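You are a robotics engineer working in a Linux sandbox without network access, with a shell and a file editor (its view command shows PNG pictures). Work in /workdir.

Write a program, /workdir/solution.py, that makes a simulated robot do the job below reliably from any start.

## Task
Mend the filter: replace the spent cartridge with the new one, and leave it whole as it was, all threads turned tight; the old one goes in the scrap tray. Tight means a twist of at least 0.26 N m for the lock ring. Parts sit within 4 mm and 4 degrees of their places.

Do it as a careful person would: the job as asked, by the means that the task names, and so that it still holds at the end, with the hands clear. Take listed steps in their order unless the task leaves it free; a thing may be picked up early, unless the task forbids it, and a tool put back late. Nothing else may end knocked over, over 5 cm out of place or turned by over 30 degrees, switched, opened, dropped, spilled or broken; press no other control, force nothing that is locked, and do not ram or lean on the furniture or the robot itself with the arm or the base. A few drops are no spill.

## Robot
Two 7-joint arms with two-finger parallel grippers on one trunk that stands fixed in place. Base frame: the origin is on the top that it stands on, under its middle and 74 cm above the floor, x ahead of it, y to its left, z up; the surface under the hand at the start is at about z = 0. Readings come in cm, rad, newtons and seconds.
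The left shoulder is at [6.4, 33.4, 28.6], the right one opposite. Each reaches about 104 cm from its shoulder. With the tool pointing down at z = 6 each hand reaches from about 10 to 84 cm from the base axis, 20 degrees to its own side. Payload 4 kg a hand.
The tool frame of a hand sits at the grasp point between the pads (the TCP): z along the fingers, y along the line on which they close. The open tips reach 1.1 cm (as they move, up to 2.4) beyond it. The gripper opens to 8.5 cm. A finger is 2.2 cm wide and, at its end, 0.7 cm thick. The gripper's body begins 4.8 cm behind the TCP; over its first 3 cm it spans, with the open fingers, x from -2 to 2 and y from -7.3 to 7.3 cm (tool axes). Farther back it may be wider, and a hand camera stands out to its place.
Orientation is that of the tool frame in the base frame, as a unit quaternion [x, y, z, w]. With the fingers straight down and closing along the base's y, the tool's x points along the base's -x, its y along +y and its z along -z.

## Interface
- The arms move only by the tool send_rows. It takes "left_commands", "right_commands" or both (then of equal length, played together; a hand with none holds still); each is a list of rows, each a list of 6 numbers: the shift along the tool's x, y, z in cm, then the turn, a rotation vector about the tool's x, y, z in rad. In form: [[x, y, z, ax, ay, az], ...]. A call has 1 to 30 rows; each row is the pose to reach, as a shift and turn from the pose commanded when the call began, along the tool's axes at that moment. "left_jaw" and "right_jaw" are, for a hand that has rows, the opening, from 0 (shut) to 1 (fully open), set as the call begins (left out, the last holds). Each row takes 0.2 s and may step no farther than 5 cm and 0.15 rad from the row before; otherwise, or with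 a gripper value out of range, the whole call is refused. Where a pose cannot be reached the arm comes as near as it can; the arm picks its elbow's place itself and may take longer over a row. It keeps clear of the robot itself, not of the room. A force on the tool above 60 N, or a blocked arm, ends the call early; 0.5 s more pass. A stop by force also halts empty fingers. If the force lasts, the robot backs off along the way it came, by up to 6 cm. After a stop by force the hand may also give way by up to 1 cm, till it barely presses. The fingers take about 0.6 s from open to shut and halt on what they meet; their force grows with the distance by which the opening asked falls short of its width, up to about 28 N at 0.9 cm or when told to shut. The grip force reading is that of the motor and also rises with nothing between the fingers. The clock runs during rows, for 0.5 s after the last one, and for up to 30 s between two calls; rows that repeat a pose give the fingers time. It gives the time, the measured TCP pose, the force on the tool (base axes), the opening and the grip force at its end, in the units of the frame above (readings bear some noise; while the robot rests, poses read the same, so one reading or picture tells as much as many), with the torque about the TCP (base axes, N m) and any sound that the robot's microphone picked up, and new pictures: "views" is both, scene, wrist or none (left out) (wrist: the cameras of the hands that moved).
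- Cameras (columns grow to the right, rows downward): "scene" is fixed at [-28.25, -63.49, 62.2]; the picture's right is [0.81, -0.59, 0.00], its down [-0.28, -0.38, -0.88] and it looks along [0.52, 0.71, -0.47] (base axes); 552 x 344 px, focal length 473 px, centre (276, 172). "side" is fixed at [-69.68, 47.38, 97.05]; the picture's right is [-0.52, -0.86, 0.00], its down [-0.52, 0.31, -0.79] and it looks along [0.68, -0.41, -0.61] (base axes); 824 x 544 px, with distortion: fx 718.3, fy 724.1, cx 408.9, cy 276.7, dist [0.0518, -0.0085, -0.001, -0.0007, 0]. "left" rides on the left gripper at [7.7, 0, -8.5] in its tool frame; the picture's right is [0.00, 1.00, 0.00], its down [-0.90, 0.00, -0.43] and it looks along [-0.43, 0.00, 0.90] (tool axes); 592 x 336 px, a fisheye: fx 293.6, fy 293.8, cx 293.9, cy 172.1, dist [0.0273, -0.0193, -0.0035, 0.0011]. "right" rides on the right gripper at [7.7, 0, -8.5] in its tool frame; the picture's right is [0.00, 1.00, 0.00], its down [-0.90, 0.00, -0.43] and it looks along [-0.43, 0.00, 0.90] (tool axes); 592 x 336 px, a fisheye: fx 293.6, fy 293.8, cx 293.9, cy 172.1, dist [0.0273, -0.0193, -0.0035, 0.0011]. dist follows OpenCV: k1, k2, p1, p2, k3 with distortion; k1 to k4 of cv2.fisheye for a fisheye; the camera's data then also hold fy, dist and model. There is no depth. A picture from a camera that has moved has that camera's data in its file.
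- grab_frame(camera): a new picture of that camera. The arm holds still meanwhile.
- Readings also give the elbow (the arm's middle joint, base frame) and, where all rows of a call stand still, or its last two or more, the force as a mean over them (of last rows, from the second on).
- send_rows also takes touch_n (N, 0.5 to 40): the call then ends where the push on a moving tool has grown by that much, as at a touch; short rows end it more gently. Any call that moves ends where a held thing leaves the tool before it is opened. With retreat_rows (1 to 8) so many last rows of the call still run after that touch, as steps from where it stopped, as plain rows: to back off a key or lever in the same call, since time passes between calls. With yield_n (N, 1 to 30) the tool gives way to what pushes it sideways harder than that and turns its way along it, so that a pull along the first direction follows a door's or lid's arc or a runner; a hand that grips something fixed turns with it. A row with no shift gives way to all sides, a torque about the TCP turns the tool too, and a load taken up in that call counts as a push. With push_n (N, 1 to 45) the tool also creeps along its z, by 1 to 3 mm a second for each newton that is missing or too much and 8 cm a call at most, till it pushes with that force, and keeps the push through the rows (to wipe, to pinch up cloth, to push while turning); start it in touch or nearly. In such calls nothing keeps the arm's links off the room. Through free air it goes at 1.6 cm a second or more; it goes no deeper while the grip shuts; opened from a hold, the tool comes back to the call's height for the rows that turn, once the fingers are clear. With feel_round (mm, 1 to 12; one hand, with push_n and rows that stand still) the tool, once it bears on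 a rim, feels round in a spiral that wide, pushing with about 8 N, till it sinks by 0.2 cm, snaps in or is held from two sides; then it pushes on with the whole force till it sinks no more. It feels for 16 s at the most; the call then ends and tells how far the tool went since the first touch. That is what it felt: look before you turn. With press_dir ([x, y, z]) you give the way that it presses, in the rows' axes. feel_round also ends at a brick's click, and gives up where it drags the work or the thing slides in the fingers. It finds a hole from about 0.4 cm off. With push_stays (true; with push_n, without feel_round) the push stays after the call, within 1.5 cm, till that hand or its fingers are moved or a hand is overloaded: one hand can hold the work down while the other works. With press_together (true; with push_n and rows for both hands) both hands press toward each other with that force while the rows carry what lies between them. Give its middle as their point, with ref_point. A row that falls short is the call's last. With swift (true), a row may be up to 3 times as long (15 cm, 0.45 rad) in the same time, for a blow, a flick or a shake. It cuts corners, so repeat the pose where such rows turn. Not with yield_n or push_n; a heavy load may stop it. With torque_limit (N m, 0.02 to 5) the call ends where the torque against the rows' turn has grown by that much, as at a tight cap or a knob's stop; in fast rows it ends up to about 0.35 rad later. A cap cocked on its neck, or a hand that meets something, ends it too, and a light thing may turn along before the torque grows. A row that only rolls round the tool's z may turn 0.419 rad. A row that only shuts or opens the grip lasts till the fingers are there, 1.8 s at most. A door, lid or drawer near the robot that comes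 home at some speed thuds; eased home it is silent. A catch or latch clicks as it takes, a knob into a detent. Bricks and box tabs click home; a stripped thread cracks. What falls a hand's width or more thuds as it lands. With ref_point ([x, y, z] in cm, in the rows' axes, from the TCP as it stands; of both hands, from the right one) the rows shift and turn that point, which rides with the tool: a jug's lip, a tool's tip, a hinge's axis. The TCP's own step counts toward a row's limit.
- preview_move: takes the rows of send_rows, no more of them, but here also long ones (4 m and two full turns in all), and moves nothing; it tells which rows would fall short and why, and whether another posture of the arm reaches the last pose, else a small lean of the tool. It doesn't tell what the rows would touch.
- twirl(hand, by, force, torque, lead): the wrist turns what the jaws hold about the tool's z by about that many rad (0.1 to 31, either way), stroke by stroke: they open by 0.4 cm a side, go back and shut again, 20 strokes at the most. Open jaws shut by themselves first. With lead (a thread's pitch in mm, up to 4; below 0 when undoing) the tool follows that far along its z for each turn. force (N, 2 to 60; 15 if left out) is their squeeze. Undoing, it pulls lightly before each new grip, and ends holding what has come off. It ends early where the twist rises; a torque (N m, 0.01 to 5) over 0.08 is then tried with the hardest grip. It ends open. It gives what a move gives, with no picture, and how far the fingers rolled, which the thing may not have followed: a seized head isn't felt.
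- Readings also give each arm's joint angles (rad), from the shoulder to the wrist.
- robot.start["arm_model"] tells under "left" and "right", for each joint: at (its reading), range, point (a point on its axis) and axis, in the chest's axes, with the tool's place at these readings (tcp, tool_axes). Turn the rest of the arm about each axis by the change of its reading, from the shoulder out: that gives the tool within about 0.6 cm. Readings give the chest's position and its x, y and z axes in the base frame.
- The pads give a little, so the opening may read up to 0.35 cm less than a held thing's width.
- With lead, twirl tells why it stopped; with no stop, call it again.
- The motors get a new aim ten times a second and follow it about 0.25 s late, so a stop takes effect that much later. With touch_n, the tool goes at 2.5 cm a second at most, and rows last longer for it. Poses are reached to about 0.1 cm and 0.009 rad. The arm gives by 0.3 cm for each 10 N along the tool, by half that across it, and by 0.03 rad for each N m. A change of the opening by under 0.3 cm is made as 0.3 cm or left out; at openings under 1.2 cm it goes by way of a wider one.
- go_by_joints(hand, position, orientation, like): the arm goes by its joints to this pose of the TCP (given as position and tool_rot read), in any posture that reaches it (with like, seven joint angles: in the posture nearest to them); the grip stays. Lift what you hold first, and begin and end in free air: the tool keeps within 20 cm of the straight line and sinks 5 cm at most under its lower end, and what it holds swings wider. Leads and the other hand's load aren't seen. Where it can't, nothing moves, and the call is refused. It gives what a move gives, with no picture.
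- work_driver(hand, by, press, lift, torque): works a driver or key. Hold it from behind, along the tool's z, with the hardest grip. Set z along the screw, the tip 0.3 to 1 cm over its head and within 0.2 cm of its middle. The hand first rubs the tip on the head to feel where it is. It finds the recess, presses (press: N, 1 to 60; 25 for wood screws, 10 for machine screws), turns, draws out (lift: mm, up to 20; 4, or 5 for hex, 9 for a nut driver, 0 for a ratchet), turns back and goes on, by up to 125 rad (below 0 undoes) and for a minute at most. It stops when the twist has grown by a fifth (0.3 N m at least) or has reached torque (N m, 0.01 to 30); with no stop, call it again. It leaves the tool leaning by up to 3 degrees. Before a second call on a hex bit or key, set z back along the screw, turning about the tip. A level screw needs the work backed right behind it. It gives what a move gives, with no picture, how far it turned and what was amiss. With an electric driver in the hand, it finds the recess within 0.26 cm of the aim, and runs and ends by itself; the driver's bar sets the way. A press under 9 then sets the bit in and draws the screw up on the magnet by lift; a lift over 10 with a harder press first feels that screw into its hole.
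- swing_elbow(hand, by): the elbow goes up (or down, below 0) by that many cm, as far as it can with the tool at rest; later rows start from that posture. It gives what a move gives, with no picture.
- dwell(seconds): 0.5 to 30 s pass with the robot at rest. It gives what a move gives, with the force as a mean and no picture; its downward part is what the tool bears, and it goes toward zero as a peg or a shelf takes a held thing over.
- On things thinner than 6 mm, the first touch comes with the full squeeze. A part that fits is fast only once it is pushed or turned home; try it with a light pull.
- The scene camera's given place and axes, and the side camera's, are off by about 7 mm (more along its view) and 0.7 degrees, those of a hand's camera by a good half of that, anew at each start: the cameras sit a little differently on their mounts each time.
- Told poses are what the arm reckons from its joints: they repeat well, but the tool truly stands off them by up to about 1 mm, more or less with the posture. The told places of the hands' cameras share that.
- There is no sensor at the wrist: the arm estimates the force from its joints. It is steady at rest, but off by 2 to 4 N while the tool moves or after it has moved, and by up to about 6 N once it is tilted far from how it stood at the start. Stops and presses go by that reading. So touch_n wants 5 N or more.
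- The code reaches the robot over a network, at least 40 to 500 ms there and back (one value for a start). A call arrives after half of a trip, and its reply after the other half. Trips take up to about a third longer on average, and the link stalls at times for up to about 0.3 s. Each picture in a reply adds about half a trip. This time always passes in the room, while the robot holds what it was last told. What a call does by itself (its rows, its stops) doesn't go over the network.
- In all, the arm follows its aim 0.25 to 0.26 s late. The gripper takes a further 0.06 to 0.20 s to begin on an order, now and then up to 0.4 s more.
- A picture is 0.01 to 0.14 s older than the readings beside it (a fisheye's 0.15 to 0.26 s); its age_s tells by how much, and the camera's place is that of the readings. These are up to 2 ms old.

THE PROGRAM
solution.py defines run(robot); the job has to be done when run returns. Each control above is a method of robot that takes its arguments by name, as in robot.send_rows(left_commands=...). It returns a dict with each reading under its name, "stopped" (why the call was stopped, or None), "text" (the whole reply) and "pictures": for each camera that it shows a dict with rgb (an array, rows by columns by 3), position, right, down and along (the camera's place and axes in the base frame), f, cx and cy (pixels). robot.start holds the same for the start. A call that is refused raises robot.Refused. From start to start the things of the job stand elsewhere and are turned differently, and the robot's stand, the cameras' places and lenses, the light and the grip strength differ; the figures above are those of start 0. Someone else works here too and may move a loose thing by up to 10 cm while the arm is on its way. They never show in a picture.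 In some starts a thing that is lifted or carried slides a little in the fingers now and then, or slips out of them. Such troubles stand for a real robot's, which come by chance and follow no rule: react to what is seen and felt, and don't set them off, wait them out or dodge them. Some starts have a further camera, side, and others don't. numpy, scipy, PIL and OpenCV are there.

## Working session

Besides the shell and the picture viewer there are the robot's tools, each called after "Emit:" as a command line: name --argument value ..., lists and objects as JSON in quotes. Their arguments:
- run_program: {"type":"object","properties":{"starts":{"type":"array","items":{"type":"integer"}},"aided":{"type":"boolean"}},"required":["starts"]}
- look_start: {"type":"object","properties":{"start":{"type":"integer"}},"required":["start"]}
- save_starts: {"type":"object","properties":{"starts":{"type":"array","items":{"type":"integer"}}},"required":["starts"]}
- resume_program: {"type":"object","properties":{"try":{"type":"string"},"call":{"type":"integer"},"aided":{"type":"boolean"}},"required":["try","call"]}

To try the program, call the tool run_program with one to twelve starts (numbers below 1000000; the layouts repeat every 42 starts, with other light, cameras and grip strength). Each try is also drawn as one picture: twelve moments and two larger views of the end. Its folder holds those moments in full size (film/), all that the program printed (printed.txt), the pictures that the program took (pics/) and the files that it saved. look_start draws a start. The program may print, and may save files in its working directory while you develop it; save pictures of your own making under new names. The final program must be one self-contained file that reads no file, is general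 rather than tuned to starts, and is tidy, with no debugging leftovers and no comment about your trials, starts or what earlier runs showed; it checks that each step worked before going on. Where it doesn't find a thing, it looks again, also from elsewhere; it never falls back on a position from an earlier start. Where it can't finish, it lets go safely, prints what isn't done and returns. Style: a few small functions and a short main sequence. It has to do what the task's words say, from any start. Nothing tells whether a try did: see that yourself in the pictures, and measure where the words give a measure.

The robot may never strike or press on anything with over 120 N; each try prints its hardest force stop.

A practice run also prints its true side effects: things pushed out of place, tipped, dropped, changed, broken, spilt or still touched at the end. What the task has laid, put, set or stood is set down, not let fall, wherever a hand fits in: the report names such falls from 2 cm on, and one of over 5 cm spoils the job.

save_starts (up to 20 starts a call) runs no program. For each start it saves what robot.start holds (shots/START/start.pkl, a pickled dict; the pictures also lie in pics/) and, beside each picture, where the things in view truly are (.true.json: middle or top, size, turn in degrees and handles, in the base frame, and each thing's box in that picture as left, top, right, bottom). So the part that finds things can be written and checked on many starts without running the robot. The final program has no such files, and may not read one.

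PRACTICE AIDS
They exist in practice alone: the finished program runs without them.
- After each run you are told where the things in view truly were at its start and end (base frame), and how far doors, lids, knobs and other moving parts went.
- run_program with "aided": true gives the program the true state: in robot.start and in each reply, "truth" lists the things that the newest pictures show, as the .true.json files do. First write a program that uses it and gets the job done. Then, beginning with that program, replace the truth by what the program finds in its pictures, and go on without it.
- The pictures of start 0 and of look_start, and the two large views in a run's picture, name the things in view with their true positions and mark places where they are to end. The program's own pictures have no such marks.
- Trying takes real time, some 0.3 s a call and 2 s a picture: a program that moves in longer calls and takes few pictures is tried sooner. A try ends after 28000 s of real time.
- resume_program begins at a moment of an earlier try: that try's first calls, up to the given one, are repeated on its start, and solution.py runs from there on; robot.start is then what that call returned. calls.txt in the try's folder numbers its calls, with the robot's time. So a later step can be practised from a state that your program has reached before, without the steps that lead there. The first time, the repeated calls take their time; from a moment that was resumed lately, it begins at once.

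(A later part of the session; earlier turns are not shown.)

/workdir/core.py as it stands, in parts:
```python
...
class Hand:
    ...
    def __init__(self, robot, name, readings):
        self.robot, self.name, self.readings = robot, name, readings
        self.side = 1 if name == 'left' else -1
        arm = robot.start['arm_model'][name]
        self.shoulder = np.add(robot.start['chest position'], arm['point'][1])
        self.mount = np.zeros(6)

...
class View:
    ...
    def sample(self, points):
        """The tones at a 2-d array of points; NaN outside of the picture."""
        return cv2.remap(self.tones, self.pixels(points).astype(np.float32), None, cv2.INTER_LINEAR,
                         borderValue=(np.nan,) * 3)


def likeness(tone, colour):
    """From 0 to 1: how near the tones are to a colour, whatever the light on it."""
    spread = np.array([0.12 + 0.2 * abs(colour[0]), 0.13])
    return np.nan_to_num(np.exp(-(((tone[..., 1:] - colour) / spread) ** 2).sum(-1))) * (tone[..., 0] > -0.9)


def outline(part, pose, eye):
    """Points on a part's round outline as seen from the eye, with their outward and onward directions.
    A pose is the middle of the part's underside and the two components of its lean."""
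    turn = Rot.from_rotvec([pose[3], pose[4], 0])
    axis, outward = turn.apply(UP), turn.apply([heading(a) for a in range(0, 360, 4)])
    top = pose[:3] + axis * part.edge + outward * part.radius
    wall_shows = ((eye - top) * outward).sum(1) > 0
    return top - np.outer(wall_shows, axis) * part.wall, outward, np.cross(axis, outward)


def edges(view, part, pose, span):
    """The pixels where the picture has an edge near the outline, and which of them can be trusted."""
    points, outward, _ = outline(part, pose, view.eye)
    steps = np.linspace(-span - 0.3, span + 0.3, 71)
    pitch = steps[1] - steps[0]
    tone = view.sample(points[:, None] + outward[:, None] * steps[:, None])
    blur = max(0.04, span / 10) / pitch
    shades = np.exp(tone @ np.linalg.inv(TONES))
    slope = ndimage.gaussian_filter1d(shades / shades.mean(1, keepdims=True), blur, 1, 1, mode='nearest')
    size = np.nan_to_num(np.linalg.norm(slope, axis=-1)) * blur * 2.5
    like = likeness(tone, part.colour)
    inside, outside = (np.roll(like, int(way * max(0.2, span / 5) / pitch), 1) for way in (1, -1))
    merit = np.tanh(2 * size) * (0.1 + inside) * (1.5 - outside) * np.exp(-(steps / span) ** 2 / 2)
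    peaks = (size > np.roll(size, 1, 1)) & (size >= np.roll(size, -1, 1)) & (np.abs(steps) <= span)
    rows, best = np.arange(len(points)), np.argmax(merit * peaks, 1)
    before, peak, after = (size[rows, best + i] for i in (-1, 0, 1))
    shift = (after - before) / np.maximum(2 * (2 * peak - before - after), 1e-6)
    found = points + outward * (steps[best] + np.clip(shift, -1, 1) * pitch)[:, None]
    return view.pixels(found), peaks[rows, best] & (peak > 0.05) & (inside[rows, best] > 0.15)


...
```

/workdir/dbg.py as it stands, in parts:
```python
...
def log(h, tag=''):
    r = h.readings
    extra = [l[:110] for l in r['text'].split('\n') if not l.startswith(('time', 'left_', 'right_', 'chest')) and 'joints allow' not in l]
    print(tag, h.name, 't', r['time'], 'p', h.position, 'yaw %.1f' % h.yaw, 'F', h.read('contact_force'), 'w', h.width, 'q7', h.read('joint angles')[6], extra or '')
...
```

View /workdir/v/a.png

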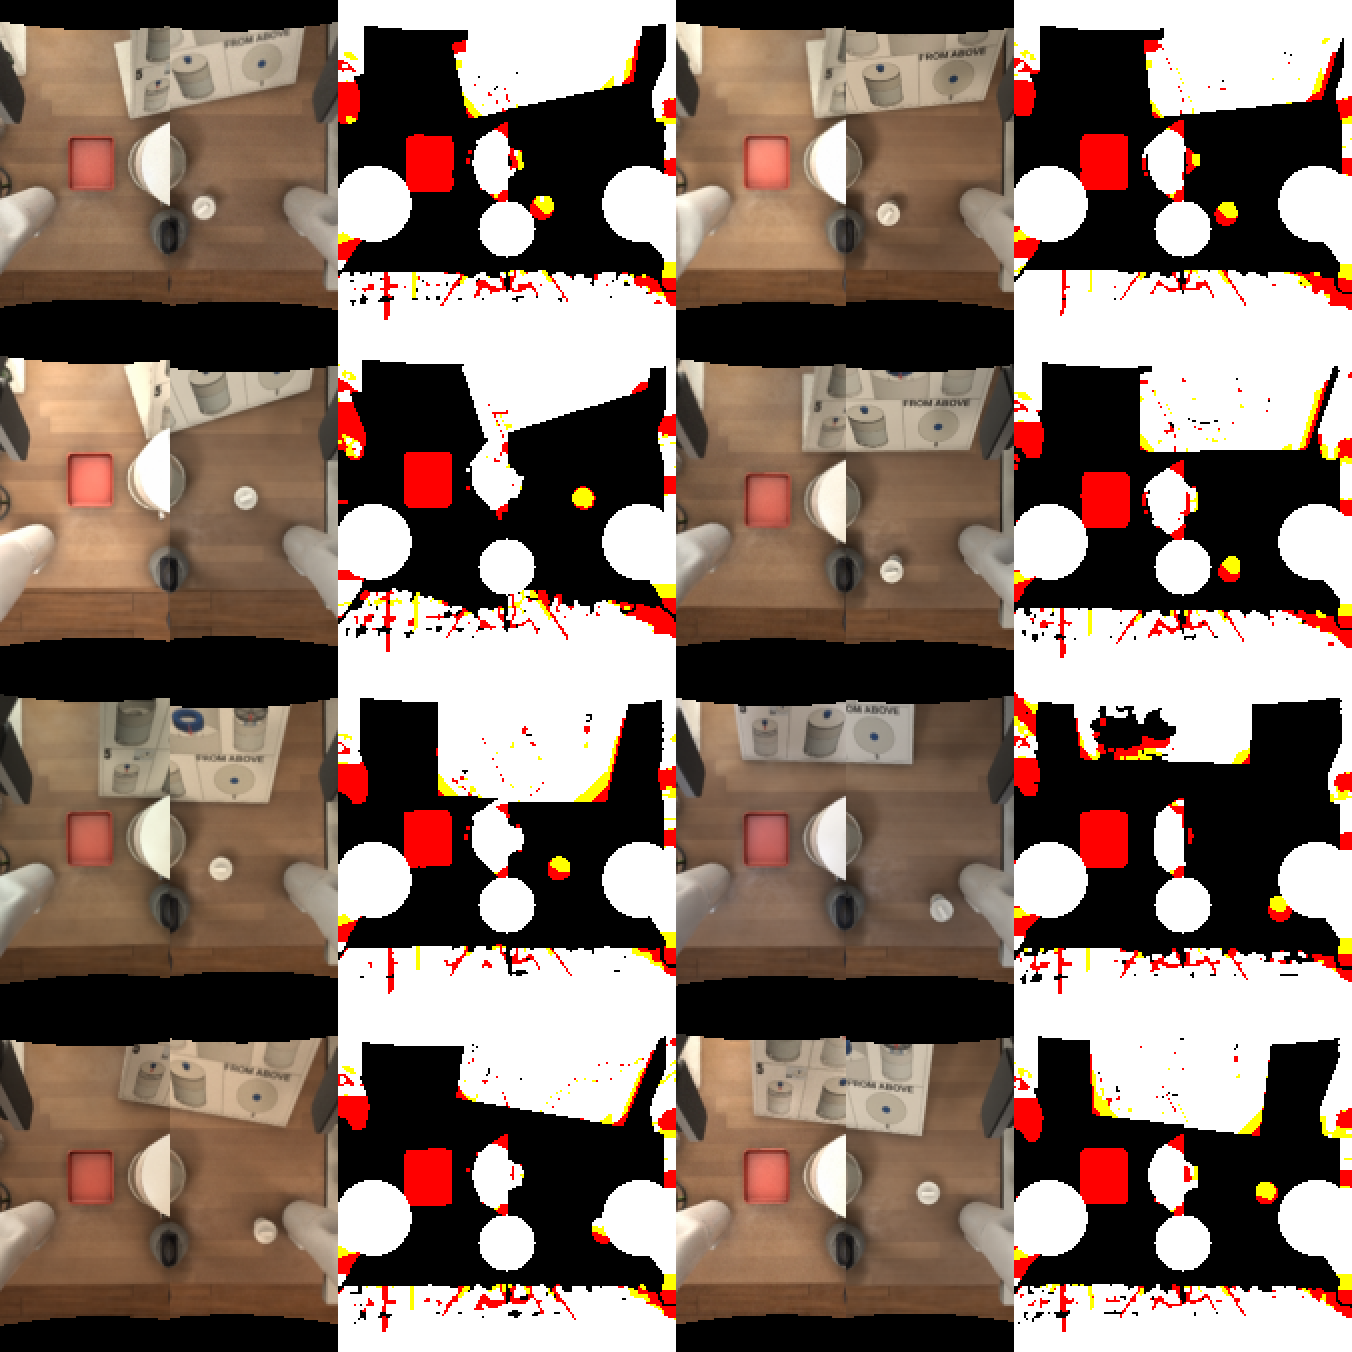

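```bash
cd /workdir && mkdir -p src && cat > src/1_head.py <<'E'
"""Replaces the cartridge of a water filter.

The lid, the sieve and the lock ring are laid aside, the spent cartridge goes into the scrap tray,
the new one goes in, and the filter is put together again with its ring turned tight.
All things are found with the hands' cameras. Lengths are in cm, yaws and turns in degrees.
"""
import itertools
from collections import namedtuple

import cv2
import numpy as np
from scipy import ndimage
from scipy.optimize import least_squares
from scipy.signal import fftconvolve
from scipy.spatial.transform import Rotation as Rot

# Heights count from a part's underside. edge, wall: top and depth of its widest round outline.
# seat: height of the underside in the filter. grip: height of the TCP. period: turns that make no odds.
Part = namedtuple('Part', 'name colour radius edge wall seat grip width period spokes', defaults=[None] * 5)
Spokes = namedtuple('Spokes', 'count height start end beside contrast')
Way = namedtuple('Way', 'hand yaw pitch width goal end_yaw')

PALE, BLUE, BROWN = (-0.4, -0.03), (-1.22, 0.02), (0.21, -0.16)
BODY = Part('filter', PALE, 7.4, 17.2, 0, 0)
LID = Part('lid', PALE, 7.42, 1.0, 0, 16.9, 4.3, 2.95, 360)
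SIEVE = Part('sieve', PALE, 7.4, 2.0, 0.3, 15.6, 3.1, 1.76, 60, Spokes(6, 0.3, 1.8, 5.0, 0.4, 0.01))
RING = Part('lock ring', BLUE, 3.0, 1.8, 0, 12.4, 2.2, 5.9, 30)
NEW = Part('new cartridge', PALE, 2.45, 7.0, 0.3, 6.7, 9.7, 1.0, 180, Spokes(2, 8.6, -1.2, 1.2, 1.0, 0.035))
SPENT = NEW._replace(name='spent cartridge', colour=BROWN, period=30)
KNOB_TOP, TAB_LENGTH, THREAD_LENGTH, THREAD_PITCH_MM = 4.0, 3.0, 0.45, 3
INNER_FLOOR, TRAY_FLOOR, TRAY_RIM = 12.1, 0.4, 2.5
TRAVEL, HIGH = 30.0, 36.0
AHEAD = (20.0, 0.0)

UP = np.array([0.0, 0.0, 1.0])
DOWN = Rot.from_quat([0, 1, 0, 0])
UPRIGHT = (0, 0, 0)


class Trouble(Exception):
    """A step did not work."""


# ---------------------------------------------------------------- geometry

def at(xy, z):
    return np.array([xy[0], xy[1], z], float)


def heading(degrees):
    return np.array([np.cos(np.radians(degrees)), np.sin(np.radians(degrees)), 0.0])


def wrap(angle, period=360.0):
    return (angle + period / 2) % period - period / 2


def from_place(xy, points):
    return np.hypot(points[..., 0] - xy[0], points[..., 1] - xy[1])


def level(centre, half, cell, z):
    """A square grid of points in a level plane."""
    steps = np.arange(-half, half + cell / 2, cell)
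    x, y = np.meshgrid(centre[0] + steps, centre[1] + steps, indexing='ij')
    return np.stack([x, y, np.full_like(x, z)], -1)


def about_vertical(degrees):
    return Rot.from_euler('z', degrees, degrees=True)


def tilt(pose):
    """A pose holds the middle of a part's underside, the two components of its lean, and its turn."""
    return Rot.from_rotvec([pose[3], pose[4], 0])


def lean_of(axis):
    """The rotation vector that takes the vertical to this axis."""
    side = np.cross(UP, axis)
    return side * np.arctan2(np.linalg.norm(side), axis[2]) / max(np.linalg.norm(side), 1e-9)


def tool_rotation(yaw, lean):
    """Fingers down, leant by a rotation vector, then turned by yaw about the vertical."""
    return about_vertical(yaw) * Rot.from_rotvec(lean) * DOWN


def backward(yaw, lean):
    return -tool_rotation(yaw, lean).apply(UP)
E
cat > src/2_vision.py <<'E'


# ---------------------------------------------------------------- seeing

TONES = np.array([[1 / 3, 1, 1], [1 / 3, 0, -2], [1 / 3, -1, 1]])


class View:
    """A picture of a hand's fisheye camera as tones: the logarithms of brightness, warmth (red over blue)
    and redness (red and blue over green), each counted from that of the wooden table."""

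    def __init__(self, picture, mount, wood=None):
        self.picture = picture
        self.focal = np.array([picture['f'], picture.get('fy', picture['f'])])
        self.middle = np.array([picture['cx'], picture['cy']])
        self.set_mount(mount)
        smooth = cv2.GaussianBlur(picture['rgb'].astype(np.float32), (0, 0), 0.8)
        self.tones = (np.log(smooth + 8) @ TONES).astype(np.float32)
        if wood is None:
            below = self.sample(level(self.eye, 16, 0.5, 0)).reshape(-1, 3)
            wood = np.median(below[below[:, 1] > np.nanmedian(below[:, 1]) - 0.1], 0)
        self.wood = wood
        self.tones -= wood

    def set_mount(self, mount):
        """Corrects the camera's told place by a shift and a turn along its own axes."""
        told = np.array([self.picture[k] for k in ('right', 'down', 'along')]).T
        self.axes = told @ Rot.from_rotvec(mount[3:]).as_matrix()
        self.eye = self.picture['position'] + told @ mount[:3]

    def bend(self, angle):
        return angle * (1 + sum(k * angle ** (2 * i + 2) for i, k in enumerate(self.picture['dist'])))

    def pixels(self, points):
        local = (points - self.eye) @ self.axes
        radius = np.maximum(np.linalg.norm(local[..., :2], axis=-1), 1e-9)
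        angle = np.arctan2(radius, local[..., 2])
        bent = np.where(angle < 1.3, self.bend(angle), 9.0)
        return local[..., :2] * (bent / radius)[..., None] * self.focal + self.middle

    def rays(self, pixels):
        flat = (pixels - self.middle) / self.focal
        bent = np.maximum(np.linalg.norm(flat, axis=-1), 1e-9)
        angles = np.linspace(0, 1.3, 400)
        angle = np.interp(bent, self.bend(angles), angles)
        local = np.concatenate([flat * (np.sin(angle) / bent)[..., None], np.cos(angle)[..., None]], -1)
        return local @ self.axes.T

    def sample(self, points):
        """The tones at a 2-d array of points; NaN outside of the picture."""
        return cv2.remap(self.tones, self.pixels(points).astype(np.float32), None, cv2.INTER_LINEAR,
                         borderValue=(np.nan,) * 3)


def likeness(tone, colour):
    """From 0 to 1: how near the tones are to a colour, whatever the light on it."""
    spread = np.array([0.12 + 0.2 * abs(colour[0]), 0.13])
    return np.nan_to_num(np.exp(-(((tone[..., 1:] - colour) / spread) ** 2).sum(-1))) * (tone[..., 0] > -0.9)


def is_wood(tone):
    light, warm, red = np.moveaxis(tone, -1, 0)
    return (light > -0.9) & (warm > -0.24) & (warm < 0.18) & (np.abs(red) < 0.15)


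def is_red(tone):
    return (tone[..., 2] > 0.3) & (tone[..., 1] > 0)


def outline(part, pose, eye):
    """Points on a part's round outline as seen from the eye, with their outward and onward directions."""
    axis, outward = tilt(pose).apply(UP), tilt(pose).apply([heading(a) for a in range(0, 360, 4)])
    top = pose[:3] + axis * part.edge + outward * part.radius
    wall_shows = ((eye - top) * outward).sum(1) > 0
    return top - np.outer(wall_shows, axis) * part.wall, outward, np.cross(axis, outward)


def edges(view, part, pose, span):
    """The pixels where the picture has an edge near the outline, and which of them can be trusted."""
    points, outward, _ = outline(part, pose, view.eye)
    steps, pitch = np.linspace(-span - 0.3, span + 0.3, 71, retstep=True)
    tone = view.sample(points[:, None] + outward[:, None] * steps[:, None])
    blur = max(0.04, span / 10) / pitch
    shades = np.exp(tone @ np.linalg.inv(TONES))
    slope = ndimage.gaussian_filter1d(shades / shades.mean(1, keepdims=True), blur, 1, 1, mode='nearest')
    size = np.nan_to_num(np.linalg.norm(slope, axis=-1)) * blur * 2.5
    like = likeness(tone, part.colour)
    inside, outside = (np.roll(like, int(way * max(0.2, span / 5) / pitch), 1) for way in (1, -1))
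    merit = np.tanh(2 * size) * (0.1 + inside) * (1.5 - outside) * np.exp(-(steps / span) ** 2 / 2)
    peaks = (size > np.roll(size, 1, 1)) & (size >= np.roll(size, -1, 1)) & (np.abs(steps) <= span)
    rows, best = np.arange(len(points)), np.argmax(merit * peaks, 1)
    before, peak, after = (size[rows, best + i] for i in (-1, 0, 1))
    shift = (after - before) / np.maximum(2 * (2 * peak - before - after), 1e-6)
    found = points + outward * (steps[best] + np.clip(shift, -1, 1) * pitch)[:, None]
    return view.pixels(found), peaks[rows, best] & (peak > 0.05) & (inside[rows, best] > 0.15)


def misses(view, part, pose, pixels):
    """By how much the lines of sight through these pixels miss the outline."""
    points, _, onward = outline(part, pose, view.eye)
    normal = np.cross(view.rays(pixels), onward)
    return ((points - view.eye) * normal).sum(1) / np.linalg.norm(normal, axis=1)


def fit(views, part, guess, doubt, spans=(0.5, 0.25, 0.15)):
    """The place and lean that fit the outline best, and the share of the outline that was seen there.
    Entries of the guess and its doubt beyond the fifth are a correction of the camera's mount."""
    guess, doubt = np.array(guess, float), np.array(doubt, float)
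    state = np.zeros(len(guess))

    def errors(state):
        values = guess + state * doubt
        for view in views if len(values) > 5 else ():
            view.set_mount(values[5:])
        gaps = [misses(view, part, values, pixels)[good] for view, (pixels, good) in zip(views, seen)]
        scaled = np.concatenate(gaps) / (span / 6)
        return np.r_[np.sign(scaled) * np.sqrt(np.log1p(scaled ** 2)), state]

    for span in spans:
        seen = [edges(view, part, guess + state * doubt, span) for view in views]
        state = least_squares(errors, state, max_nfev=12).x
        left = errors(state)[:-len(state)]
    return guess + state * doubt, (np.abs(left) < 1.5).sum() / (90 * len(views))


def search(view, part, near, half, z):
    """How well and where the picture shows the part about this place, with its underside at this height."""
    cell = 0.15 if part.radius < 5 else 0.25
    grid = level(near, half + part.radius + 1, cell, z + part.edge)
    tone = view.sample(grid)
    slope = np.nan_to_num(sum(ndimage.gaussian_filter(tone, (1, 1, 0), order) * unit
                              for order, unit in (((1, 0, 0), 1), ((0, 1, 0), 1j))))
    flow = (slope ** 2).sum(-1) / ((np.abs(slope) ** 2).sum(-1) + 0.03 ** 2)
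    around = level((0, 0), cell * round((part.radius + 1) / cell), cell, 0) @ [1, 1j, 0]
    rim = np.exp(-((np.abs(around) - part.radius) / cell) ** 2)
    face = (np.abs(around) < part.radius) & (np.abs(around) > part.radius * 0.65)
    round_edge = fftconvolve(flow, rim * np.exp(-2j * np.angle(around)) / rim.sum(), 'same').real
    coloured = fftconvolve(likeness(tone, part.colour), face / face.sum(), 'same')
    score = np.maximum(round_edge, 0) * coloured * (from_place(near, grid) < half)
    best = np.unravel_index(np.argmax(score), score.shape)
    return score[best], np.r_[grid[best][:2], z, 0, 0]


def turn_of(view, part, pose):
    """The direction of a part's tab or spokes, or None if its tab, spokes or knob don't show."""
    if part is LID:
        knob = view.sample(pose[:3] + tilt(pose).apply(UP) * KNOB_TOP + level((0, 0), 0.8, 0.4, 0))
        return 0.0 if np.median(knob[..., 1]) < (PALE[0] + BLUE[0]) / 2 else None
    if not part.spokes:
        return 0.0
    count, height, start, end, beside, contrast = part.spokes
    along, across = np.meshgrid(np.linspace(start, end, 12), np.linspace(-beside, beside, 19))
    patch = np.stack([along, across, np.full_like(along, height)], -1).reshape(-1, 3)
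    points = np.array([(tilt(pose) * about_vertical(angle)).apply(patch) for angle in range(360)])
    profile = view.sample(pose[:3] + points)[..., 0].reshape(360, 19, 12).mean(2)
    sharpness = np.sqrt(np.nan_to_num(np.diff(profile) ** 2) @ np.hanning(20)[1:-1]).reshape(count, -1).mean(0)
    sharpness = ndimage.gaussian_filter1d(sharpness, 6 / count, mode='wrap')
    return float(np.argmax(sharpness)) if sharpness.max() - np.median(sharpness) > contrast else None


def locate(view, part, regions):
    """The part's pose in one of these regions (place, radius, height), or None."""
    for score, guess in sorted((search(view, part, *region) for region in regions), key=lambda hit: -hit[0]):
        if score > 0.25:
            flat, flat_share = fit([view], part, guess, (0.5, 0.5, 0, 0, 0))
            free, free_share = fit([view], part, guess, (0.5, 0.5, 1, 0.1, 0.1), (0.8, 0.5, 0.25, 0.15))
            pose = flat if flat_share > 0.75 * free_share else free
            turn = turn_of(view, part, pose)
            if max(flat_share, free_share) > 0.45 and turn is not None:
                return np.r_[pose, turn]
    return None


def locate_tray(view, near):
    """The middle of the red tray's floor, or None."""
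    grid = level(near, 24, 0.25, TRAY_RIM)
    labels, count = ndimage.label(ndimage.binary_opening(is_red(view.sample(grid)), np.ones((3, 3))))
    found = []
    for label in range(1, count + 1):
        middle, sides, _ = cv2.minAreaRect(grid[labels == label][:, :2].astype(np.float32))
        if 10 < min(sides) < 13.5 and 12 < max(sides) < 15.5:
            found.append(at(middle, TRAY_FLOOR))
    return min(found, key=lambda place: from_place(near, place), default=None)
E
cat > src/3_plan.py <<'E'


# ---------------------------------------------------------------- room on the table

CELL = 0.5
TABLE = level((15, 0), 42, CELL, 0)
HAND_OUTLINE = [(0, 7.3), (0, -7.3), (6.3, 0), (-9.8, 0), (-8.5, 2.5), (-8.5, -2.5),
                (4.6, 4.6), (4.6, -4.6), (-4.6, 4.6), (-4.6, -4.6)]


def clearance(bare):
    """How far each cell of the table lies within a large bare area."""
    labels, _ = ndimage.label(ndimage.binary_closing(bare, np.ones((2, 2))))
    large = (np.bincount(labels.ravel()) * CELL ** 2 > 300)[labels] & (labels > 0)
    return (ndimage.distance_transform_edt(large) - ndimage.distance_transform_edt(~large)) * CELL


class Plan:
    """The table from above: how far it is to the nearest thing that reaches up to each of three heights."""

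    def __init__(self, views, hands, poses):
        self.poses = poses
        bare = np.where(TABLE[..., 1] < 0, *(is_wood(view.sample(TABLE)) for view in views))
        self.free = {0: clearance(bare)}
        for z in (5, 12):
            behind = np.array([view.sample(TABLE + UP * z) for view in views])
            bare |= (is_wood(behind) | is_red(behind)).any(0)
            self.free[z] = clearance(bare)
        self.block((0, 0), 7.0)
        for hand in hands:
            self.block(hand.shoulder, 9.5)

    def block(self, xy, radius):
        for free in self.free.values():
            np.minimum(free, from_place(xy, TABLE) - radius, out=free)

    def distance(self, points, z, but):
        cells = np.moveaxis(points - TABLE[0, 0], -1, 0)[:2] / CELL
        gaps = [from_place(pose, points) - part.radius for part, pose in self.poses.items()
                if part is not but and pose[2] + part.edge > z]
        return np.min(gaps + [ndimage.map_coordinates(self.free[z], cells, order=1, cval=-9)], 0)

    def spots(self, part):
        """Where the part could be laid, and how much is to spare round it."""
        points = TABLE[::2, ::2].reshape(-1, 3)
        spare = self.distance(points, 0, part) - max(part.radius, 4.5)
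        return points[spare > 0.5], spare[spare > 0.5]

    def room(self, part, places, yaw):
        """How far the hand stays from other things when it holds the part at these places."""
        def around(outline):
            return np.array([places + heading(yaw) * x + heading(yaw + 90) * y for x, y in outline])

        room = self.distance(around(HAND_OUTLINE), 5 if part.grip < 7 else 12, part).min(0)
        if part is RING:
            room = np.minimum(room, self.distance(around([(0, 4), (0, -4)]), 0, part).min(0))
        return np.where(places[:, 2] > 5, np.inf, room)
E
cat > src/4_hand.py <<'E'


# ---------------------------------------------------------------- one arm

class Hand:
    """One arm, moved in the base frame. Both hands share the newest readings."""

    def __init__(self, robot, name, readings):
        self.robot, self.name, self.readings = robot, name, readings
        self.side = 1 if name == 'left' else -1
        self.shoulder = np.add(readings['chest position'], readings['arm_model'][name]['point'][1])
        self.mount, self.wood = np.zeros(6), None

    def read(self, what):
        return np.array(self.readings[self.name + '_' + what], float)

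    @property
    def position(self):
        return self.read('position')

    @property
    def rotation(self):
        return Rot.from_quat(self.read('tool_rot'))

    @property
    def width(self):
        return float(self.read('width'))

    @property
    def lean(self):
        return about_vertical(-self.yaw).apply(lean_of(-self.rotation.apply(UP)))

    @property
    def yaw(self):
        """The turn about the vertical, counted on past a half turn as the wrist joint has it."""
        x = (Rot.from_rotvec(-lean_of(-self.rotation.apply(UP))) * self.rotation).apply([-1, 0, 0])
        rough = self.bearing(self.position) + self.side * (180 - np.degrees(self.read('joint angles')[6]))
        return rough + wrap(np.degrees(np.arctan2(x[1], x[0])) - rough)

    def bearing(self, points):
        return np.degrees(np.arctan2(points[..., 1] - self.shoulder[1], points[..., 0] - self.shoulder[0]))

    def wind(self, points, yaw):
        """How far the wrist joint is wound from the middle of its range at these poses."""
        return self.side * (yaw - self.bearing(points)) - 180

    def strain(self, points, yaw):
        """Zero where the arm works with ease; it grows toward the ends of its reach and of the wrist's turn."""
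        stretch = np.maximum(np.abs(from_place(self.shoulder, points) - 44.5) - 18.5, 0)
        wind = np.abs(self.wind(points, yaw))
        return stretch + np.maximum(wind - 140, 0) / 15 + 99 * (wind > 165)

    def call(self, method, **options):
        try:
            self.readings.update(getattr(self.robot, method)(**options))
        except self.robot.Refused as refusal:
            raise Trouble(f'{method} was refused: {refusal}') from None
        return self.readings['stopped']

    def look(self):
        self.call('grab_frame', camera=self.name)
        view = View(self.readings['pictures'][self.name], self.mount, self.wood)
        self.wood = view.wood
        return view

    def send(self, rows, jaw=None, **options):
        options[self.name + '_commands'] = np.array(rows, float).tolist()
        if jaw is not None:
            options[self.name + '_jaw'] = min(jaw / 8.5, 1.0)
        return self.call('send_rows', **options)

    def rows_to(self, poses):
        back = self.rotation.inv()
        return np.array([np.r_[back.apply(p[:3] - self.position), (back * tool_rotation(p[3], p[4:])).as_rotvec()]
                         for p in poses])

    def line_to(self, end, step, turn_step, start=None):
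        """Poses (position, yaw, lean) in steps along a straight way."""
        start = np.r_[self.position, self.yaw, self.lean] if start is None else start
        way = end - start
        turn = np.radians(abs(way[3])) + np.linalg.norm(way[4:])
        count = int(max(np.linalg.norm(way[:3]) / step, turn / turn_step)) + 1
        return [start + way * (i + 1) / count for i in range(count)]

    def reaches(self, poses):
        path = [None]
        for pose in poses:
            path += self.line_to(pose, 99, 2.0, path[-1])
        reply = self.robot.preview_move(**{self.name + '_commands': self.rows_to(path[1:]).tolist()})
        return reply['text'].startswith('every row is in reach')

    def move(self, position, yaw=None, lean=UPRIGHT, step=3.0, **options):
        """Goes straight to a pose; gives the reason if it was stopped on the way."""
        poses = self.line_to(np.r_[position, self.yaw if yaw is None else yaw, lean], step, 0.13)
        for first in range(0, len(poses), 22):
            part = poses[first:first + 22]
            stop = self.send(self.rows_to(part + part[-1:] * 2), **options)
            if stop or np.linalg.norm(self.position - part[-1][:3]) > 1.5:
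                return stop or 'the pose is out of reach'
        return None

    def go(self, *pose, **options):
        stop = self.move(*pose, **options)
        if stop:
            raise Trouble(stop)

    def grip(self, width):
        self.send([[0] * 6] * 3, width)

    def back_off(self, z, **options):
        """Draws back along the fingers, up to this height."""
        if self.position[2] < z - 0.5:
            way = backward(self.yaw, self.lean)
            self.go(self.position + way * (z - self.position[2]) / way[2], None, self.lean, **options)

    def swing(self, position, yaw, lean=UPRIGHT):
        """Goes to a pose high above the table, with the elbow put back over the arm's line."""
        self.back_off(HIGH)
        like = [-self.side * np.radians(self.bearing(position)), 0.2, 0, 1.6, 0, 1.3,
                -np.radians(self.wind(position, yaw))]
        stop = self.call('go_by_joints', hand=self.name, position=position.tolist(),
                         orientation=tool_rotation(yaw, lean).as_quat().tolist(), like=list(map(float, like)))
        if stop:
            raise Trouble(stop)

    def park(self):
        aside = np.array([34.0, self.side * 48, 44])
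        if np.linalg.norm(self.position - aside) > 3:
            self.swing(aside, self.side * 100)

    def twist(self, count):
        """The torque about the vertical, as a mean over several readings."""
        torques = []
        for i in range(count):
            self.call('dwell', seconds=0.5 + 0.037 * i)
            torques.append(self.read('torque')[2])
        return np.mean(torques)
E
grep -n "twirl" runs/020_start9/calls.txt runs/020_start7/calls.txt runs/020_start28/calls.txt | cut -c1-400; grep -rh "fingers rolled" runs/*/printed.txt | cut -c1-330 | head -20
```

```text
runs/020_start9/calls.txt:107:107 234.6 s twirl
runs/020_start9/calls.txt:216:216 448.5 s twirl
runs/020_start7/calls.txt:104:104 216.8 s twirl
runs/020_start7/calls.txt:244:244 425.4 s twirl
runs/020_start28/calls.txt:104:104 223.0 s twirl
runs/020_start28/calls.txt:264:264 463.0 s twirl
      ['fingers rolled: -3.142', 'strokes: 3']
      ['fingers rolled: -3.142', 'strokes: 3']
      ['fingers rolled: -3.142', 'strokes: 3']
      ['fingers rolled: -1.92', 'strokes: 2', 'stopped: it has come off its thread and is still held']
      ['fingers rolled: 3.142', 'strokes: 3']
      ['fingers rolled: 3.142', 'strokes: 2']
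      ['fingers rolled: 3.142', 'strokes: 4']
      ['fingers rolled: 0.035', 'strokes: 2', 'stopped: the twist at the wrist rose to the torque asked for']
 left t 158.2 p [16.82  1.98 14.61] yaw 96.8 F [-0.3  2.4  1.2] w 7.48 q7 0.735 ['fingers rolled: -2.496', 'strokes: 2']
 left t 180.0 p [16.67  2.92 14.73] yaw 118.8 F [-0.4  1.3  0. ] w 7.4 q7 0.271 ['fingers rolled: -2.496', 'strokes: 3']
 left t 202.4 p [16.71  2.87 14.9 ] yaw 140.5 F [0.7 0.  0. ] w 7.28 q7 -0.134 ['fingers rolled: -2.496', 'strokes: 3']
 left t 211.6 p [16.68  2.9  15.56] yaw 283.4 F [ 0.6  1.2 -0.4] w 5.96 q7 -2.164 ['fingers rolled: -2.496', 'strokes: 2', 'stopped: it has come off its thread and is still held']
 right t 509.8 p [16.5   3.01 14.63] yaw 45.3 F [-0.3 -1.2 -0.8] w 7.47 q7 2.578 ['head pan, tilt: [-0.314, 1.178]', 'fingers rolled: 0.017', 'strokes: 2', 'stopped: the twist at the wrist rose to the torque asked for']
 right t 522.8 p [16.48  2.99 14.65] yaw 44.8 F [-1.  -0.9 -1.7] w 7.35 q7 2.557 ['head pan, tilt: [-0.314, 1.178]', 'fingers rolled: 0.0', 'strokes: 2', 'stopped: the twist at the wrist rose to the torque asked for']
 right t 529.2 p [16.47  2.99 14.67] yaw 16.2 F [-0.7 -1.3 -1.3] w 7.35 q7 1.99 ['head pan, tilt: [-0.314, 1.178]', 'fingers rolled: 0.506', 'strokes: 1']
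 right t 535.6 p [16.49  2.97 14.67] yaw -12.5 F [-1.3 -2.3 -2.3] w 7.4 q7 1.463 ['head pan, tilt: [-0.314, 1.178]', 'fingers rolled: 0.506', 'strokes: 1']
```

```bash
cd /workdir && cat > src/5_job.py <<'E'


# ---------------------------------------------------------------- the job

ASIDE, TRAY, FILTER = 'aside', 'in the scrap tray', 'in the filter'
PLAY = 1.8


def grip_pose(way, part, pose):
    """Where the TCP goes, and how the hand leans, to take a part that lies so."""
    lean = about_vertical(-way.yaw).apply(tilt(pose).as_rotvec()) + (0, way.pitch, 0)
    return pose[:3] + tilt(pose).apply(UP) * (part.grip + 0.7 * abs(way.pitch)), lean


def clearing(part, place):
    """How far a part has to rise from this place to be free of what is round it."""
    return 9.0 if part.edge > 5 and place[2] > 5 else 3.0


class Job:
    """What is known of the things, and the steps that deal with them."""

    def __init__(self, robot):
        readings = dict(robot.start)
        self.right, self.left = self.hands = [Hand(robot, name, readings) for name in ('right', 'left')]
        self.busy, self.plan, self.tray = self.right, None, None
        self.poses, self.turns = {}, {}

    def take(self, hand, position, yaw, lean=UPRIGHT):
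        """Brings one hand over the table and the other out of its way."""
        (self.left if hand is self.right else self.right).park()
        self.busy = hand
        hand.swing(position, yaw, lean)

    def views_of(self, place, hands=None):
        """Pictures of a place from above, each from somewhere else."""
        for wind, hand in itertools.product((-70, 20, 100), hands or self.hands[::-self.busy.side]):
            bearing = hand.bearing(place)
            reach = np.clip(from_place(hand.shoulder, place), 30, 52)
            try:
                self.take(hand, at(hand.shoulder + heading(bearing) * reach, HIGH), bearing + hand.side * (wind + 180))
            except Trouble:
                continue
            yield hand.look()

    # -------- finding

    def calibrate(self, hand):
        """Looks over this hand's half of the table, and sets its camera right on the outline of the lid."""
        self.take(hand, np.array([20.0, hand.side * 17, 42]), 0, (0, 0.44, 0))
        overview = hand.look()
        for view in itertools.chain([overview], self.views_of(at(AHEAD, 0), [hand])):
            lid = locate(view, LID, [(AHEAD, 25, LID.seat)])
            if lid is None:
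                continue
            self.take(hand, at(lid, HIGH), hand.side * 10)
            views = [hand.look()]
            for z, yaw in ((25, 10), (25, 100), (25, 190), (HIGH, 190)):
                hand.go(at(lid, z), hand.side * yaw)
                views.append(hand.look())
            found, share = fit(views, LID, np.r_[at(lid, LID.seat), np.zeros(8)],
                               (2, 2, 0, 0, 0, 0.4, 0.4, 0.8, 0.01, 0.01, 0.01), (1.5, 1, 0.5, 0.25, 0.15))
            if share > 0.7:
                hand.mount = found[5:]
                overview.set_mount(hand.mount)
                self.note(LID, np.r_[found[:5], 0])
                return overview
        raise Trouble('the filter was not found')

    def survey(self):
        self.overviews = [self.calibrate(hand) for hand in self.hands]
        self.plan = Plan(self.overviews, self.hands, self.poses)
        self.find_tray(self.overviews)
        self.seek(NEW, self.overviews)

    def note(self, part, pose):
        self.poses[part] = pose
        if abs(pose[2] - part.seat) < 0.3:
            self.poses[BODY] = np.r_[pose[:2], np.zeros(4)]
            self.turns.setdefault(NEW if part is SPENT else part, pose[5])

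    def find_tray(self, views=()):
        near = self.poses[BODY] if self.tray is None else self.tray
        for view in itertools.chain(views, self.views_of(near)):
            tray = locate_tray(view, near)
            if tray is not None:
                self.tray = tray
                return
        raise Trouble('the scrap tray was not found')

    def seek(self, part, views=()):
        """Looks for a part wherever it may have come to lie."""
        body = self.poses[BODY]
        near = self.poses.get(part, body)
        regions = [(near, 20 if part in self.poses else 36, 0)]
        if part is not BODY:
            regions += [(near, 20, 1.5), (body, 12, part.seat)]
            regions += [(body, 6, z) for z in (part.seat + 1.5, INNER_FLOOR, BODY.edge)]
        if part not in self.poses:
            regions = regions[:1] if part is NEW else [(body, 12, part.seat)]
        for view in itertools.chain(views, self.views_of(near)):
            pose = locate(view, part, regions)
            if pose is not None:
                return self.note(part, pose)
        raise Trouble(f'the {part.name} was not found')

    def see(self, hand, part):
        """Takes the part's pose anew from where the hand stands."""
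        before = self.poses[part]
        pose = locate(hand.look(), part, [(before, 3, before[2])])
        if pose is None:
            raise Trouble(f'the {part.name} is not where it was')
        self.note(part, pose)
        return pose

    def lies(self, part, where):
        pose = self.poses[part]
        if where == ASIDE:
            return pose[2] < 0.3 and self.plan.distance(pose[None, :3], 0, part)[0] > part.radius - 1
        if where == TRAY:
            return pose[2] < 1 and from_place(self.tray, pose) < 4
        seat = self.goals(part, FILTER)[0][0]
        return from_place(seat, pose) < 0.35 and abs(pose[2] - seat[2]) < 0.5 and tilt(pose).magnitude() < 0.05

    # -------- choosing how

    def goals(self, part, where):
        """The places for the part's underside, and how much is to spare round each."""
        if where == ASIDE:
            return self.plan.spots(part)
        seat = at(self.poses[BODY], part.seat + THREAD_LENGTH * (part is RING))
        return np.array([self.tray if where == TRAY else seat]), np.array([np.inf])

    def grips(self, part):
        """Yaws at which the fingers can take the part, each with its width, its skew and its drawback."""
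        if part.width > 1:
            return [(yaw, part.width, 0, 0) for yaw in range(-255, 256, 30)]
        return [(self.poses[part][5] + 90 * k + skew, (part.width, TAB_LENGTH)[k % 2], skew, k % 2 + abs(skew) / 10)
                for k in range(-6, 5) for skew in (0, -15, 15)]

    def ways(self, part, where):
        """Ways to bring the part there, the roomiest and easiest first."""
        source, (goals, spare) = self.poses[part][None, :3], self.goals(part, where)
        turn = wrap(self.turns.get(part, 0) - self.poses[part][5], part.period) if where == FILTER else 0
        ranked = []
        for hand, (yaw, width, skew, drawback) in itertools.product(self.hands, self.grips(part)):
            drawback += hand.strain(source, yaw)[0] + (part is RING and hand is self.left)
            for change in range(-180, 181, min(part.period, 180)) if drawback < 15 and len(goals) else ():
                end = yaw - skew + turn + change
                room = np.minimum(self.plan.room(part, source, yaw), self.plan.room(part, goals, end))
                merit = np.minimum(np.minimum(room, spare), 3) - hand.strain(goals, end) - drawback
                merit -= from_place(source[0], goals) / 30 + abs(change) / 200 + abs(yaw) / 1000
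                best = np.argmax(merit)
                for pitch in (0,) if part is RING else (0, 0.2, -0.2, 0.4, -0.4):
                    if change % part.period == 0 and merit[best] > -12:
                        ranked.append((merit[best] - 12 * abs(pitch), Way(hand, yaw, pitch, width, goals[best], end)))
        return [way for _, way in sorted(ranked, key=lambda entry: -entry[0])]

    def choose(self, part, where):
        """The best way that the arm can go. Its hand is left above the filter."""
        ready = None
        for way in self.ways(part, where)[:80]:
            hand, home = way.hand, at(self.poses[BODY], HIGH)
            yaw = way.end_yaw if where == FILTER else way.yaw
            yaw -= hand.side * (hand.wind(home, yaw) - np.clip(hand.wind(home, yaw), -150, 150))
            if hand is not ready or abs(hand.yaw - yaw) > 100:
                self.take(hand, home, yaw)
                ready = hand
            point, lean = grip_pose(way, part, self.poses[part])
            above = np.r_[point + backward(way.yaw, lean) * (TRAVEL - point[2]), way.yaw, lean]
            ends = [np.r_[at(way.goal, z), way.end_yaw, 0, way.pitch, 0] for z in (TRAVEL, way.goal[2] + part.grip)]
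            if hand.reaches([above, np.r_[point, way.yaw, lean], above] + ends):
                return way
        return None

    # -------- moving a part

    def reach_for(self, way, part):
        """Comes down over the part, looking again on the way, until the fingers stand round its grip."""
        hand, planned = way.hand, self.poses[part]
        for gap in (None, 7, 3.2):
            point, lean = grip_pose(way, part, self.poses[part])
            hand.go(point + backward(way.yaw, lean) * (gap or TRAVEL - point[2]), way.yaw, lean,
                    jaw=way.width + PLAY if gap == 3.2 else 8.5)
            pose = self.see(hand, part)
            turned = part.spokes and abs(wrap(pose[5] - planned[5], 360 / part.spokes.count)) > 6
            if from_place(planned, pose) > 1.5 or turned:
                raise Trouble(f'the {part.name} has moved')
        point, lean = grip_pose(way, part, pose)
        hand.go(point, way.yaw, lean, step=0.5, touch_n=8)

    def holds(self, way):
        return abs(way.hand.width - way.width) < 0.35

    def grip(self, way, part):
        way.hand.grip(0)
        if not self.holds(way):
            raise Trouble(f'the fingers missed the {part.name}')

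    def twirl(self, hand, sense, ending, **options):
        for _ in range(3):
            stop = hand.call('twirl', hand=hand.name, by=20 * sense, force=30, lead=THREAD_PITCH_MM * sense, **options)
            if stop and ending in stop:
                return
        raise Trouble(stop or 'the ring turns without end')

    def pick(self, way, part):
        hand = way.hand
        self.reach_for(way, part)
        self.grip(way, part)
        pose = self.poses[part]
        if part is RING and from_place(self.poses[BODY], pose) < 1 and abs(pose[2] - RING.seat) < 1:
            self.twirl(hand, -1, 'come off')
            self.grip(way, part)
        hand.go(hand.position + UP * clearing(part, pose), None, hand.lean, step=0.5, touch_n=12)

    def hang(self, way, part, view):
        """The lean of the hand at which the held part is upright, and the way from its underside to the TCP."""
        hand = way.hand
        expected = np.r_[hand.position - UP * (part.grip + 0.7 * abs(way.pitch)), 0, 0]
        pose, share = fit([view], part, expected, (0.15, 0.15, 0.4, 0.02, 0.02))
        moved = from_place(expected, pose) > 0.2 or abs(pose[2] - expected[2]) > 0.25 or tilt(pose).magnitude() > 0.04
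        pose = pose if moved and share > 0.4 else expected
        righted = tilt(pose).inv()
        lean = about_vertical(-hand.yaw).apply(lean_of(-(righted * hand.rotation).apply(UP)))
        return lean, righted.apply(hand.position - pose[:3])

    def set_down(self, way, part, goal, yaw):
        """Carries the held part over the goal and lowers it till it touches; tells whether it came down on it."""
        hand = way.hand
        hand.back_off(TRAVEL)
        hand.go(at(goal, TRAVEL), yaw, (0, way.pitch, 0))
        view = hand.look()
        lean, hang = self.hang(way, part, view)
        hand.go(goal + hang + UP * clearing(part, goal), yaw, lean)
        stop = hand.move(goal + hang - UP * 0.9, yaw, lean, step=0.4, touch_n=7)
        if not self.holds(way):
            raise Trouble(f'the {part.name} slipped out of the fingers')
        self.poses[part] = np.r_[hand.position - hang, 0, 0, 0]
        return stop and abs(self.poses[part][2] - goal[2]) < 0.7

    def release(self, way):
        way.hand.grip(way.width + PLAY)
        way.hand.back_off(way.hand.position[2] + 7)

    def carry(self, way, part):
        """Brings the picked part to its goal, or else back to where it came from."""
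        source = self.poses[part][:3]
        try:
            if not self.set_down(way, part, way.goal, way.end_yaw):
                raise Trouble(f'the {part.name} did not come down in its place')
        except Trouble:
            if self.holds(way):
                if way.goal[2] == 0:
                    self.plan.block(way.goal, 2)
                way.hand.move(at(way.hand.position, TRAVEL), None, way.hand.lean)
                self.set_down(way, part, source, way.yaw)
            else:
                self.poses[part] = np.r_[way.hand.position, 0, 0, 0]
            raise
        self.poses[part][:3] = way.goal
        self.release(way)
        way.hand.grip(8.5)
        self.see(way.hand, part)

    def transfer(self, part, where):
        """Moves a part until it is seen to lie where it should."""
        lost = part not in self.poses
        for _ in range(7):
            if lost:
                self.seek(part)
            if self.lies(part, where):
                return
            way = self.choose(part, where) or self.choose(part, ASIDE)
            if way is None:
                raise Trouble(f'no hand can take the {part.name}')
            lost = False
            try:
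                way = self.aim(way, part, where)
                self.pick(way, part)
                self.carry(way, part)
            except Trouble as trouble:
                print(f'Looking again: {trouble}')
                self.let_go(way.hand)
                lost = True
        raise Trouble(f'the {part.name} could not be put {where}')

    def aim(self, way, part, where):
        """Takes the goal's place anew, from above the filter."""
        if way.goal[2] == 0:
            return way
        view = way.hand.look()
        if where == TRAY:
            self.find_tray([view])
        else:
            self.seek(SIEVE if part is LID else BODY, [view])
        goal = self.goals(part, where)[0][0]
        if self.busy is not way.hand or from_place(way.goal, goal) > 1.5:
            raise Trouble(f'the place for the {part.name} has moved')
        return way._replace(goal=goal)

    def let_go(self, hand):
        if hand.width < 7:
            hand.grip(hand.width + PLAY)
        hand.back_off(TRAVEL)
        hand.grip(8.5)

    # -------- the thread

    def brace(self, hand, azimuth):
        """Holds the filter down with the shut fingertips on its rim."""
        out, yaw, lean = heading(azimuth), azimuth - 90, (-0.44, 0, 0)
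        tip = at(self.poses[BODY], BODY.edge) + out * (BODY.radius - 0.2) + backward(yaw, lean) * 2.4
        hand.swing(tip + out * 14 + UP * 18, 0)
        for away, above in ((12, 14), (1.5, 4), (0, 1.5)):
            hand.go(tip + out * away + UP * above, yaw, lean, jaw=0)
        if not hand.move(tip - UP * 1.5, yaw, lean, step=0.3, touch_n=6):
            raise Trouble('the rim of the filter was not felt')
        hand.send([[0] * 6] * 8, push_n=35, push_stays=True, press_dir=hand.rotation.inv().apply(-UP).tolist())

    def tighten(self):
        """Runs the ring down its thread, then turns it tight while the other hand holds the filter."""
        hand = self.right
        way = Way(hand, 50, 0, RING.width, None, None)
        self.take(hand, at(self.poses[BODY], HIGH), way.yaw)
        self.reach_for(way, RING)
        self.grip(way, RING)
        self.twirl(hand, 1, 'rose', torque=0.15)
        hand.grip(way.width + PLAY)
        hand.back_off(TRAVEL)
        self.take(hand, at(self.poses[BODY], HIGH), way.yaw)
        self.poses[RING][2] = RING.seat
        self.reach_for(way, RING)
        idle = hand.twist(3)
        self.grip(way, RING)
        self.brace(self.left, 50)
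        twists = []
        while len(twists) < 7 and max(twists, default=0) < 0.45:
            hand.send([[0, 0, 0, 0, 0, 0.02 * (i + 1)] for i in range(3)])
            twists.append(hand.twist(6) - idle)
        self.twists = twists
        hand.grip(way.width + PLAY)
        self.left.move(self.left.position + UP * 4, None, self.left.lean)
        self.left.back_off(HIGH)
        self.left.park()
        self.left.grip(8.5)
        self.let_go(hand)


def run(robot):
    job = Job(robot)
    steps = [('find the things', job.survey),
             ('lay the lid aside', lambda: job.transfer(LID, ASIDE)),
             ('lay the sieve aside', lambda: job.transfer(SIEVE, ASIDE)),
             ('undo the lock ring', lambda: job.transfer(RING, ASIDE)),
             ('put the spent cartridge in the tray', lambda: job.transfer(SPENT, TRAY)),
             ('put the new cartridge in', lambda: job.transfer(NEW, FILTER)),
             ('put the lock ring on', lambda: job.transfer(RING, FILTER)),
             ('turn the lock ring tight', job.tighten),
             ('put the sieve back', lambda: job.transfer(SIEVE, FILTER)),
             ('put the lid back', lambda: job.transfer(LID, FILTER))]
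    try:
        while steps:
            steps[0][1]()
            steps.pop(0)
        print('The filter is mended.')
    except Trouble as trouble:
        print(f'Stopped: {trouble}. Not done:', '; '.join(what for what, _ in steps))
    for hand in job.hands:
        job.let_go(hand)
        hand.park()
E
cat > src/9_debug.py <<'E'


# ---------------------------------------------------------------- development logging
import pickle, sys, time
np.set_printoptions(precision=2, suppress=True, linewidth=200)
_TRUE = {'lid': ('filter lid', 2.0), 'sieve': ('grit sieve', 1.0), 'lock ring': ('lock ring', 0.9), 'new cartridge': ('new cartridge', 4.3), 'spent cartridge': ('spent cartridge', 4.3), 'filter': ('water filter', 8.6)}
_D = {'n': 0, 'T': {}, 'log': open('log.txt', 'w'), 'rd': None}
def _log(*a): print('%6.1f' % _D['rd']['time'], *a, file=_D['log'], flush=True)
def _true(part):
    n, half = _TRUE[part.name]; t = _D['T'].get(n)
    if not t: return None
    c = np.array(t['centre']) - UP * half
    if part is BODY: c = c + heading(t['yaw'] + 90) * 1.5
    return c, t
_call = Hand.call
def _c(self, method, **o):
    _D['rd'] = self.readings; _D['k'] = _D.get('k', 0) + 1
    s = _call(self, method, **o)
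    if s or method == 'twirl': _log('  stop', method, self.name, self.position, 'w', self.width, (s or '')[:90], self.readings.get('fingers rolled') if method == 'twirl' else '')
    return s
Hand.call = _c
_look = Hand.look
def _l(self):
    v = _look(self); _D['n'] += 1
    pic = dict(v.picture); rgb = pic.pop('rgb'); truth = self.readings.get('truth') or []
    _D['T'] = {t['name']: t for t in truth}
    f = sys._getframe(1); tag = f.f_code.co_name; part = f.f_locals.get('part')
    name = 'v%03d_%s_%s_%s' % (_D['n'], self.name, tag.replace('_', ''), part.name[:3] if part else 'x')
    pickle.dump({'pic': pic, 'png': cv2.imencode('.png', rgb)[1], 'p': self.position, 'q': self.rotation.as_quat(), 'yaw': self.yaw, 'truth': truth, 'w': self.width, 'hand': self.name, 'mount': self.mount, 'wood': self.wood}, open(name + '.pkl', 'wb'))
    return v
Hand.look = _l
_note = Job.note
def _n(self, part, pose):
    _note(self, part, pose); t = _true(part)
    _log('  v%03d' % _D['n'], part.name[:3], pose[:3], 'tilt %.0f turn %.0f' % (np.degrees(tilt(pose).magnitude()), pose[5]), *(('err', pose[:3] - t[0], 'tilt', t[1]['tilt'], 'yaw', t[1]['yaw'], 'BAD' * int(np.linalg.norm(pose[:3] - t[0]) > 0.5)) if t else ()))
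Job.note = _n
_reaches = Hand.reaches
def _r(self, poses):
    _D['pv'] = _D.get('pv', 0) + 1
    return _reaches(self, poses)
Hand.reaches = _r
_choose = Job.choose
def _ch(self, part, where):
    _D['pv'] = 0; t = time.time(); w = _choose(self, part, where)
    if w:
        room = min(self.plan.room(part, self.poses[part][None, :3], w.yaw)[0], self.plan.room(part, w.goal[None], w.end_yaw)[0])
        _log('WAY', part.name, where, w.hand.name, 'yaw', w.yaw, w.end_yaw, 'pitch', w.pitch, 'w', w.width, 'goal', w.goal, 'room %.1f' % room, 'previews', _D['pv'])
    else: _log('NOWAY', part.name, where, _D['pv'])
    return w
Job.choose = _ch
_hang = Job.hang
def _h(self, way, part, view):
    lean, hang = _hang(self, way, part, view); t = _true(part)
    expected = np.r_[way.hand.position - UP * (part.grip + 0.7 * abs(way.pitch)), 0, 0]
    pose, share = fit([view], part, expected, (0.15, 0.15, 0.4, 0.02, 0.02))
    _log('  hang', part.name[:3], 'fit', pose[:3] - expected[:3], np.degrees(pose[3:]).round(1), 'share %.2f' % share, 'used', hang - UP * part.grip, *(('true', t[0] - expected[:3], t[1]['tilt']) if t else ()))
    return lean, hang
Job.hang = _h
_tighten = Job.tighten
def _t(self):
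    _tighten(self); _log('TWISTS', np.array(self.twists))
Job.tighten = _t
E
cat > mk.sh <<'E'
#!/bin/bash
cd /workdir; cat src/[1-8]_*.py > core.py
if [ "$1" = final ]; then cp core.py solution.py; else cat core.py src/9_debug.py $1 > solution.py; fi
python -c "import ast;ast.parse(open('solution.py').read())"; rm -f log.txt
E
chmod +x mk.sh; ./mk.sh; wc -l core.py
```

```text
838 core.py
```

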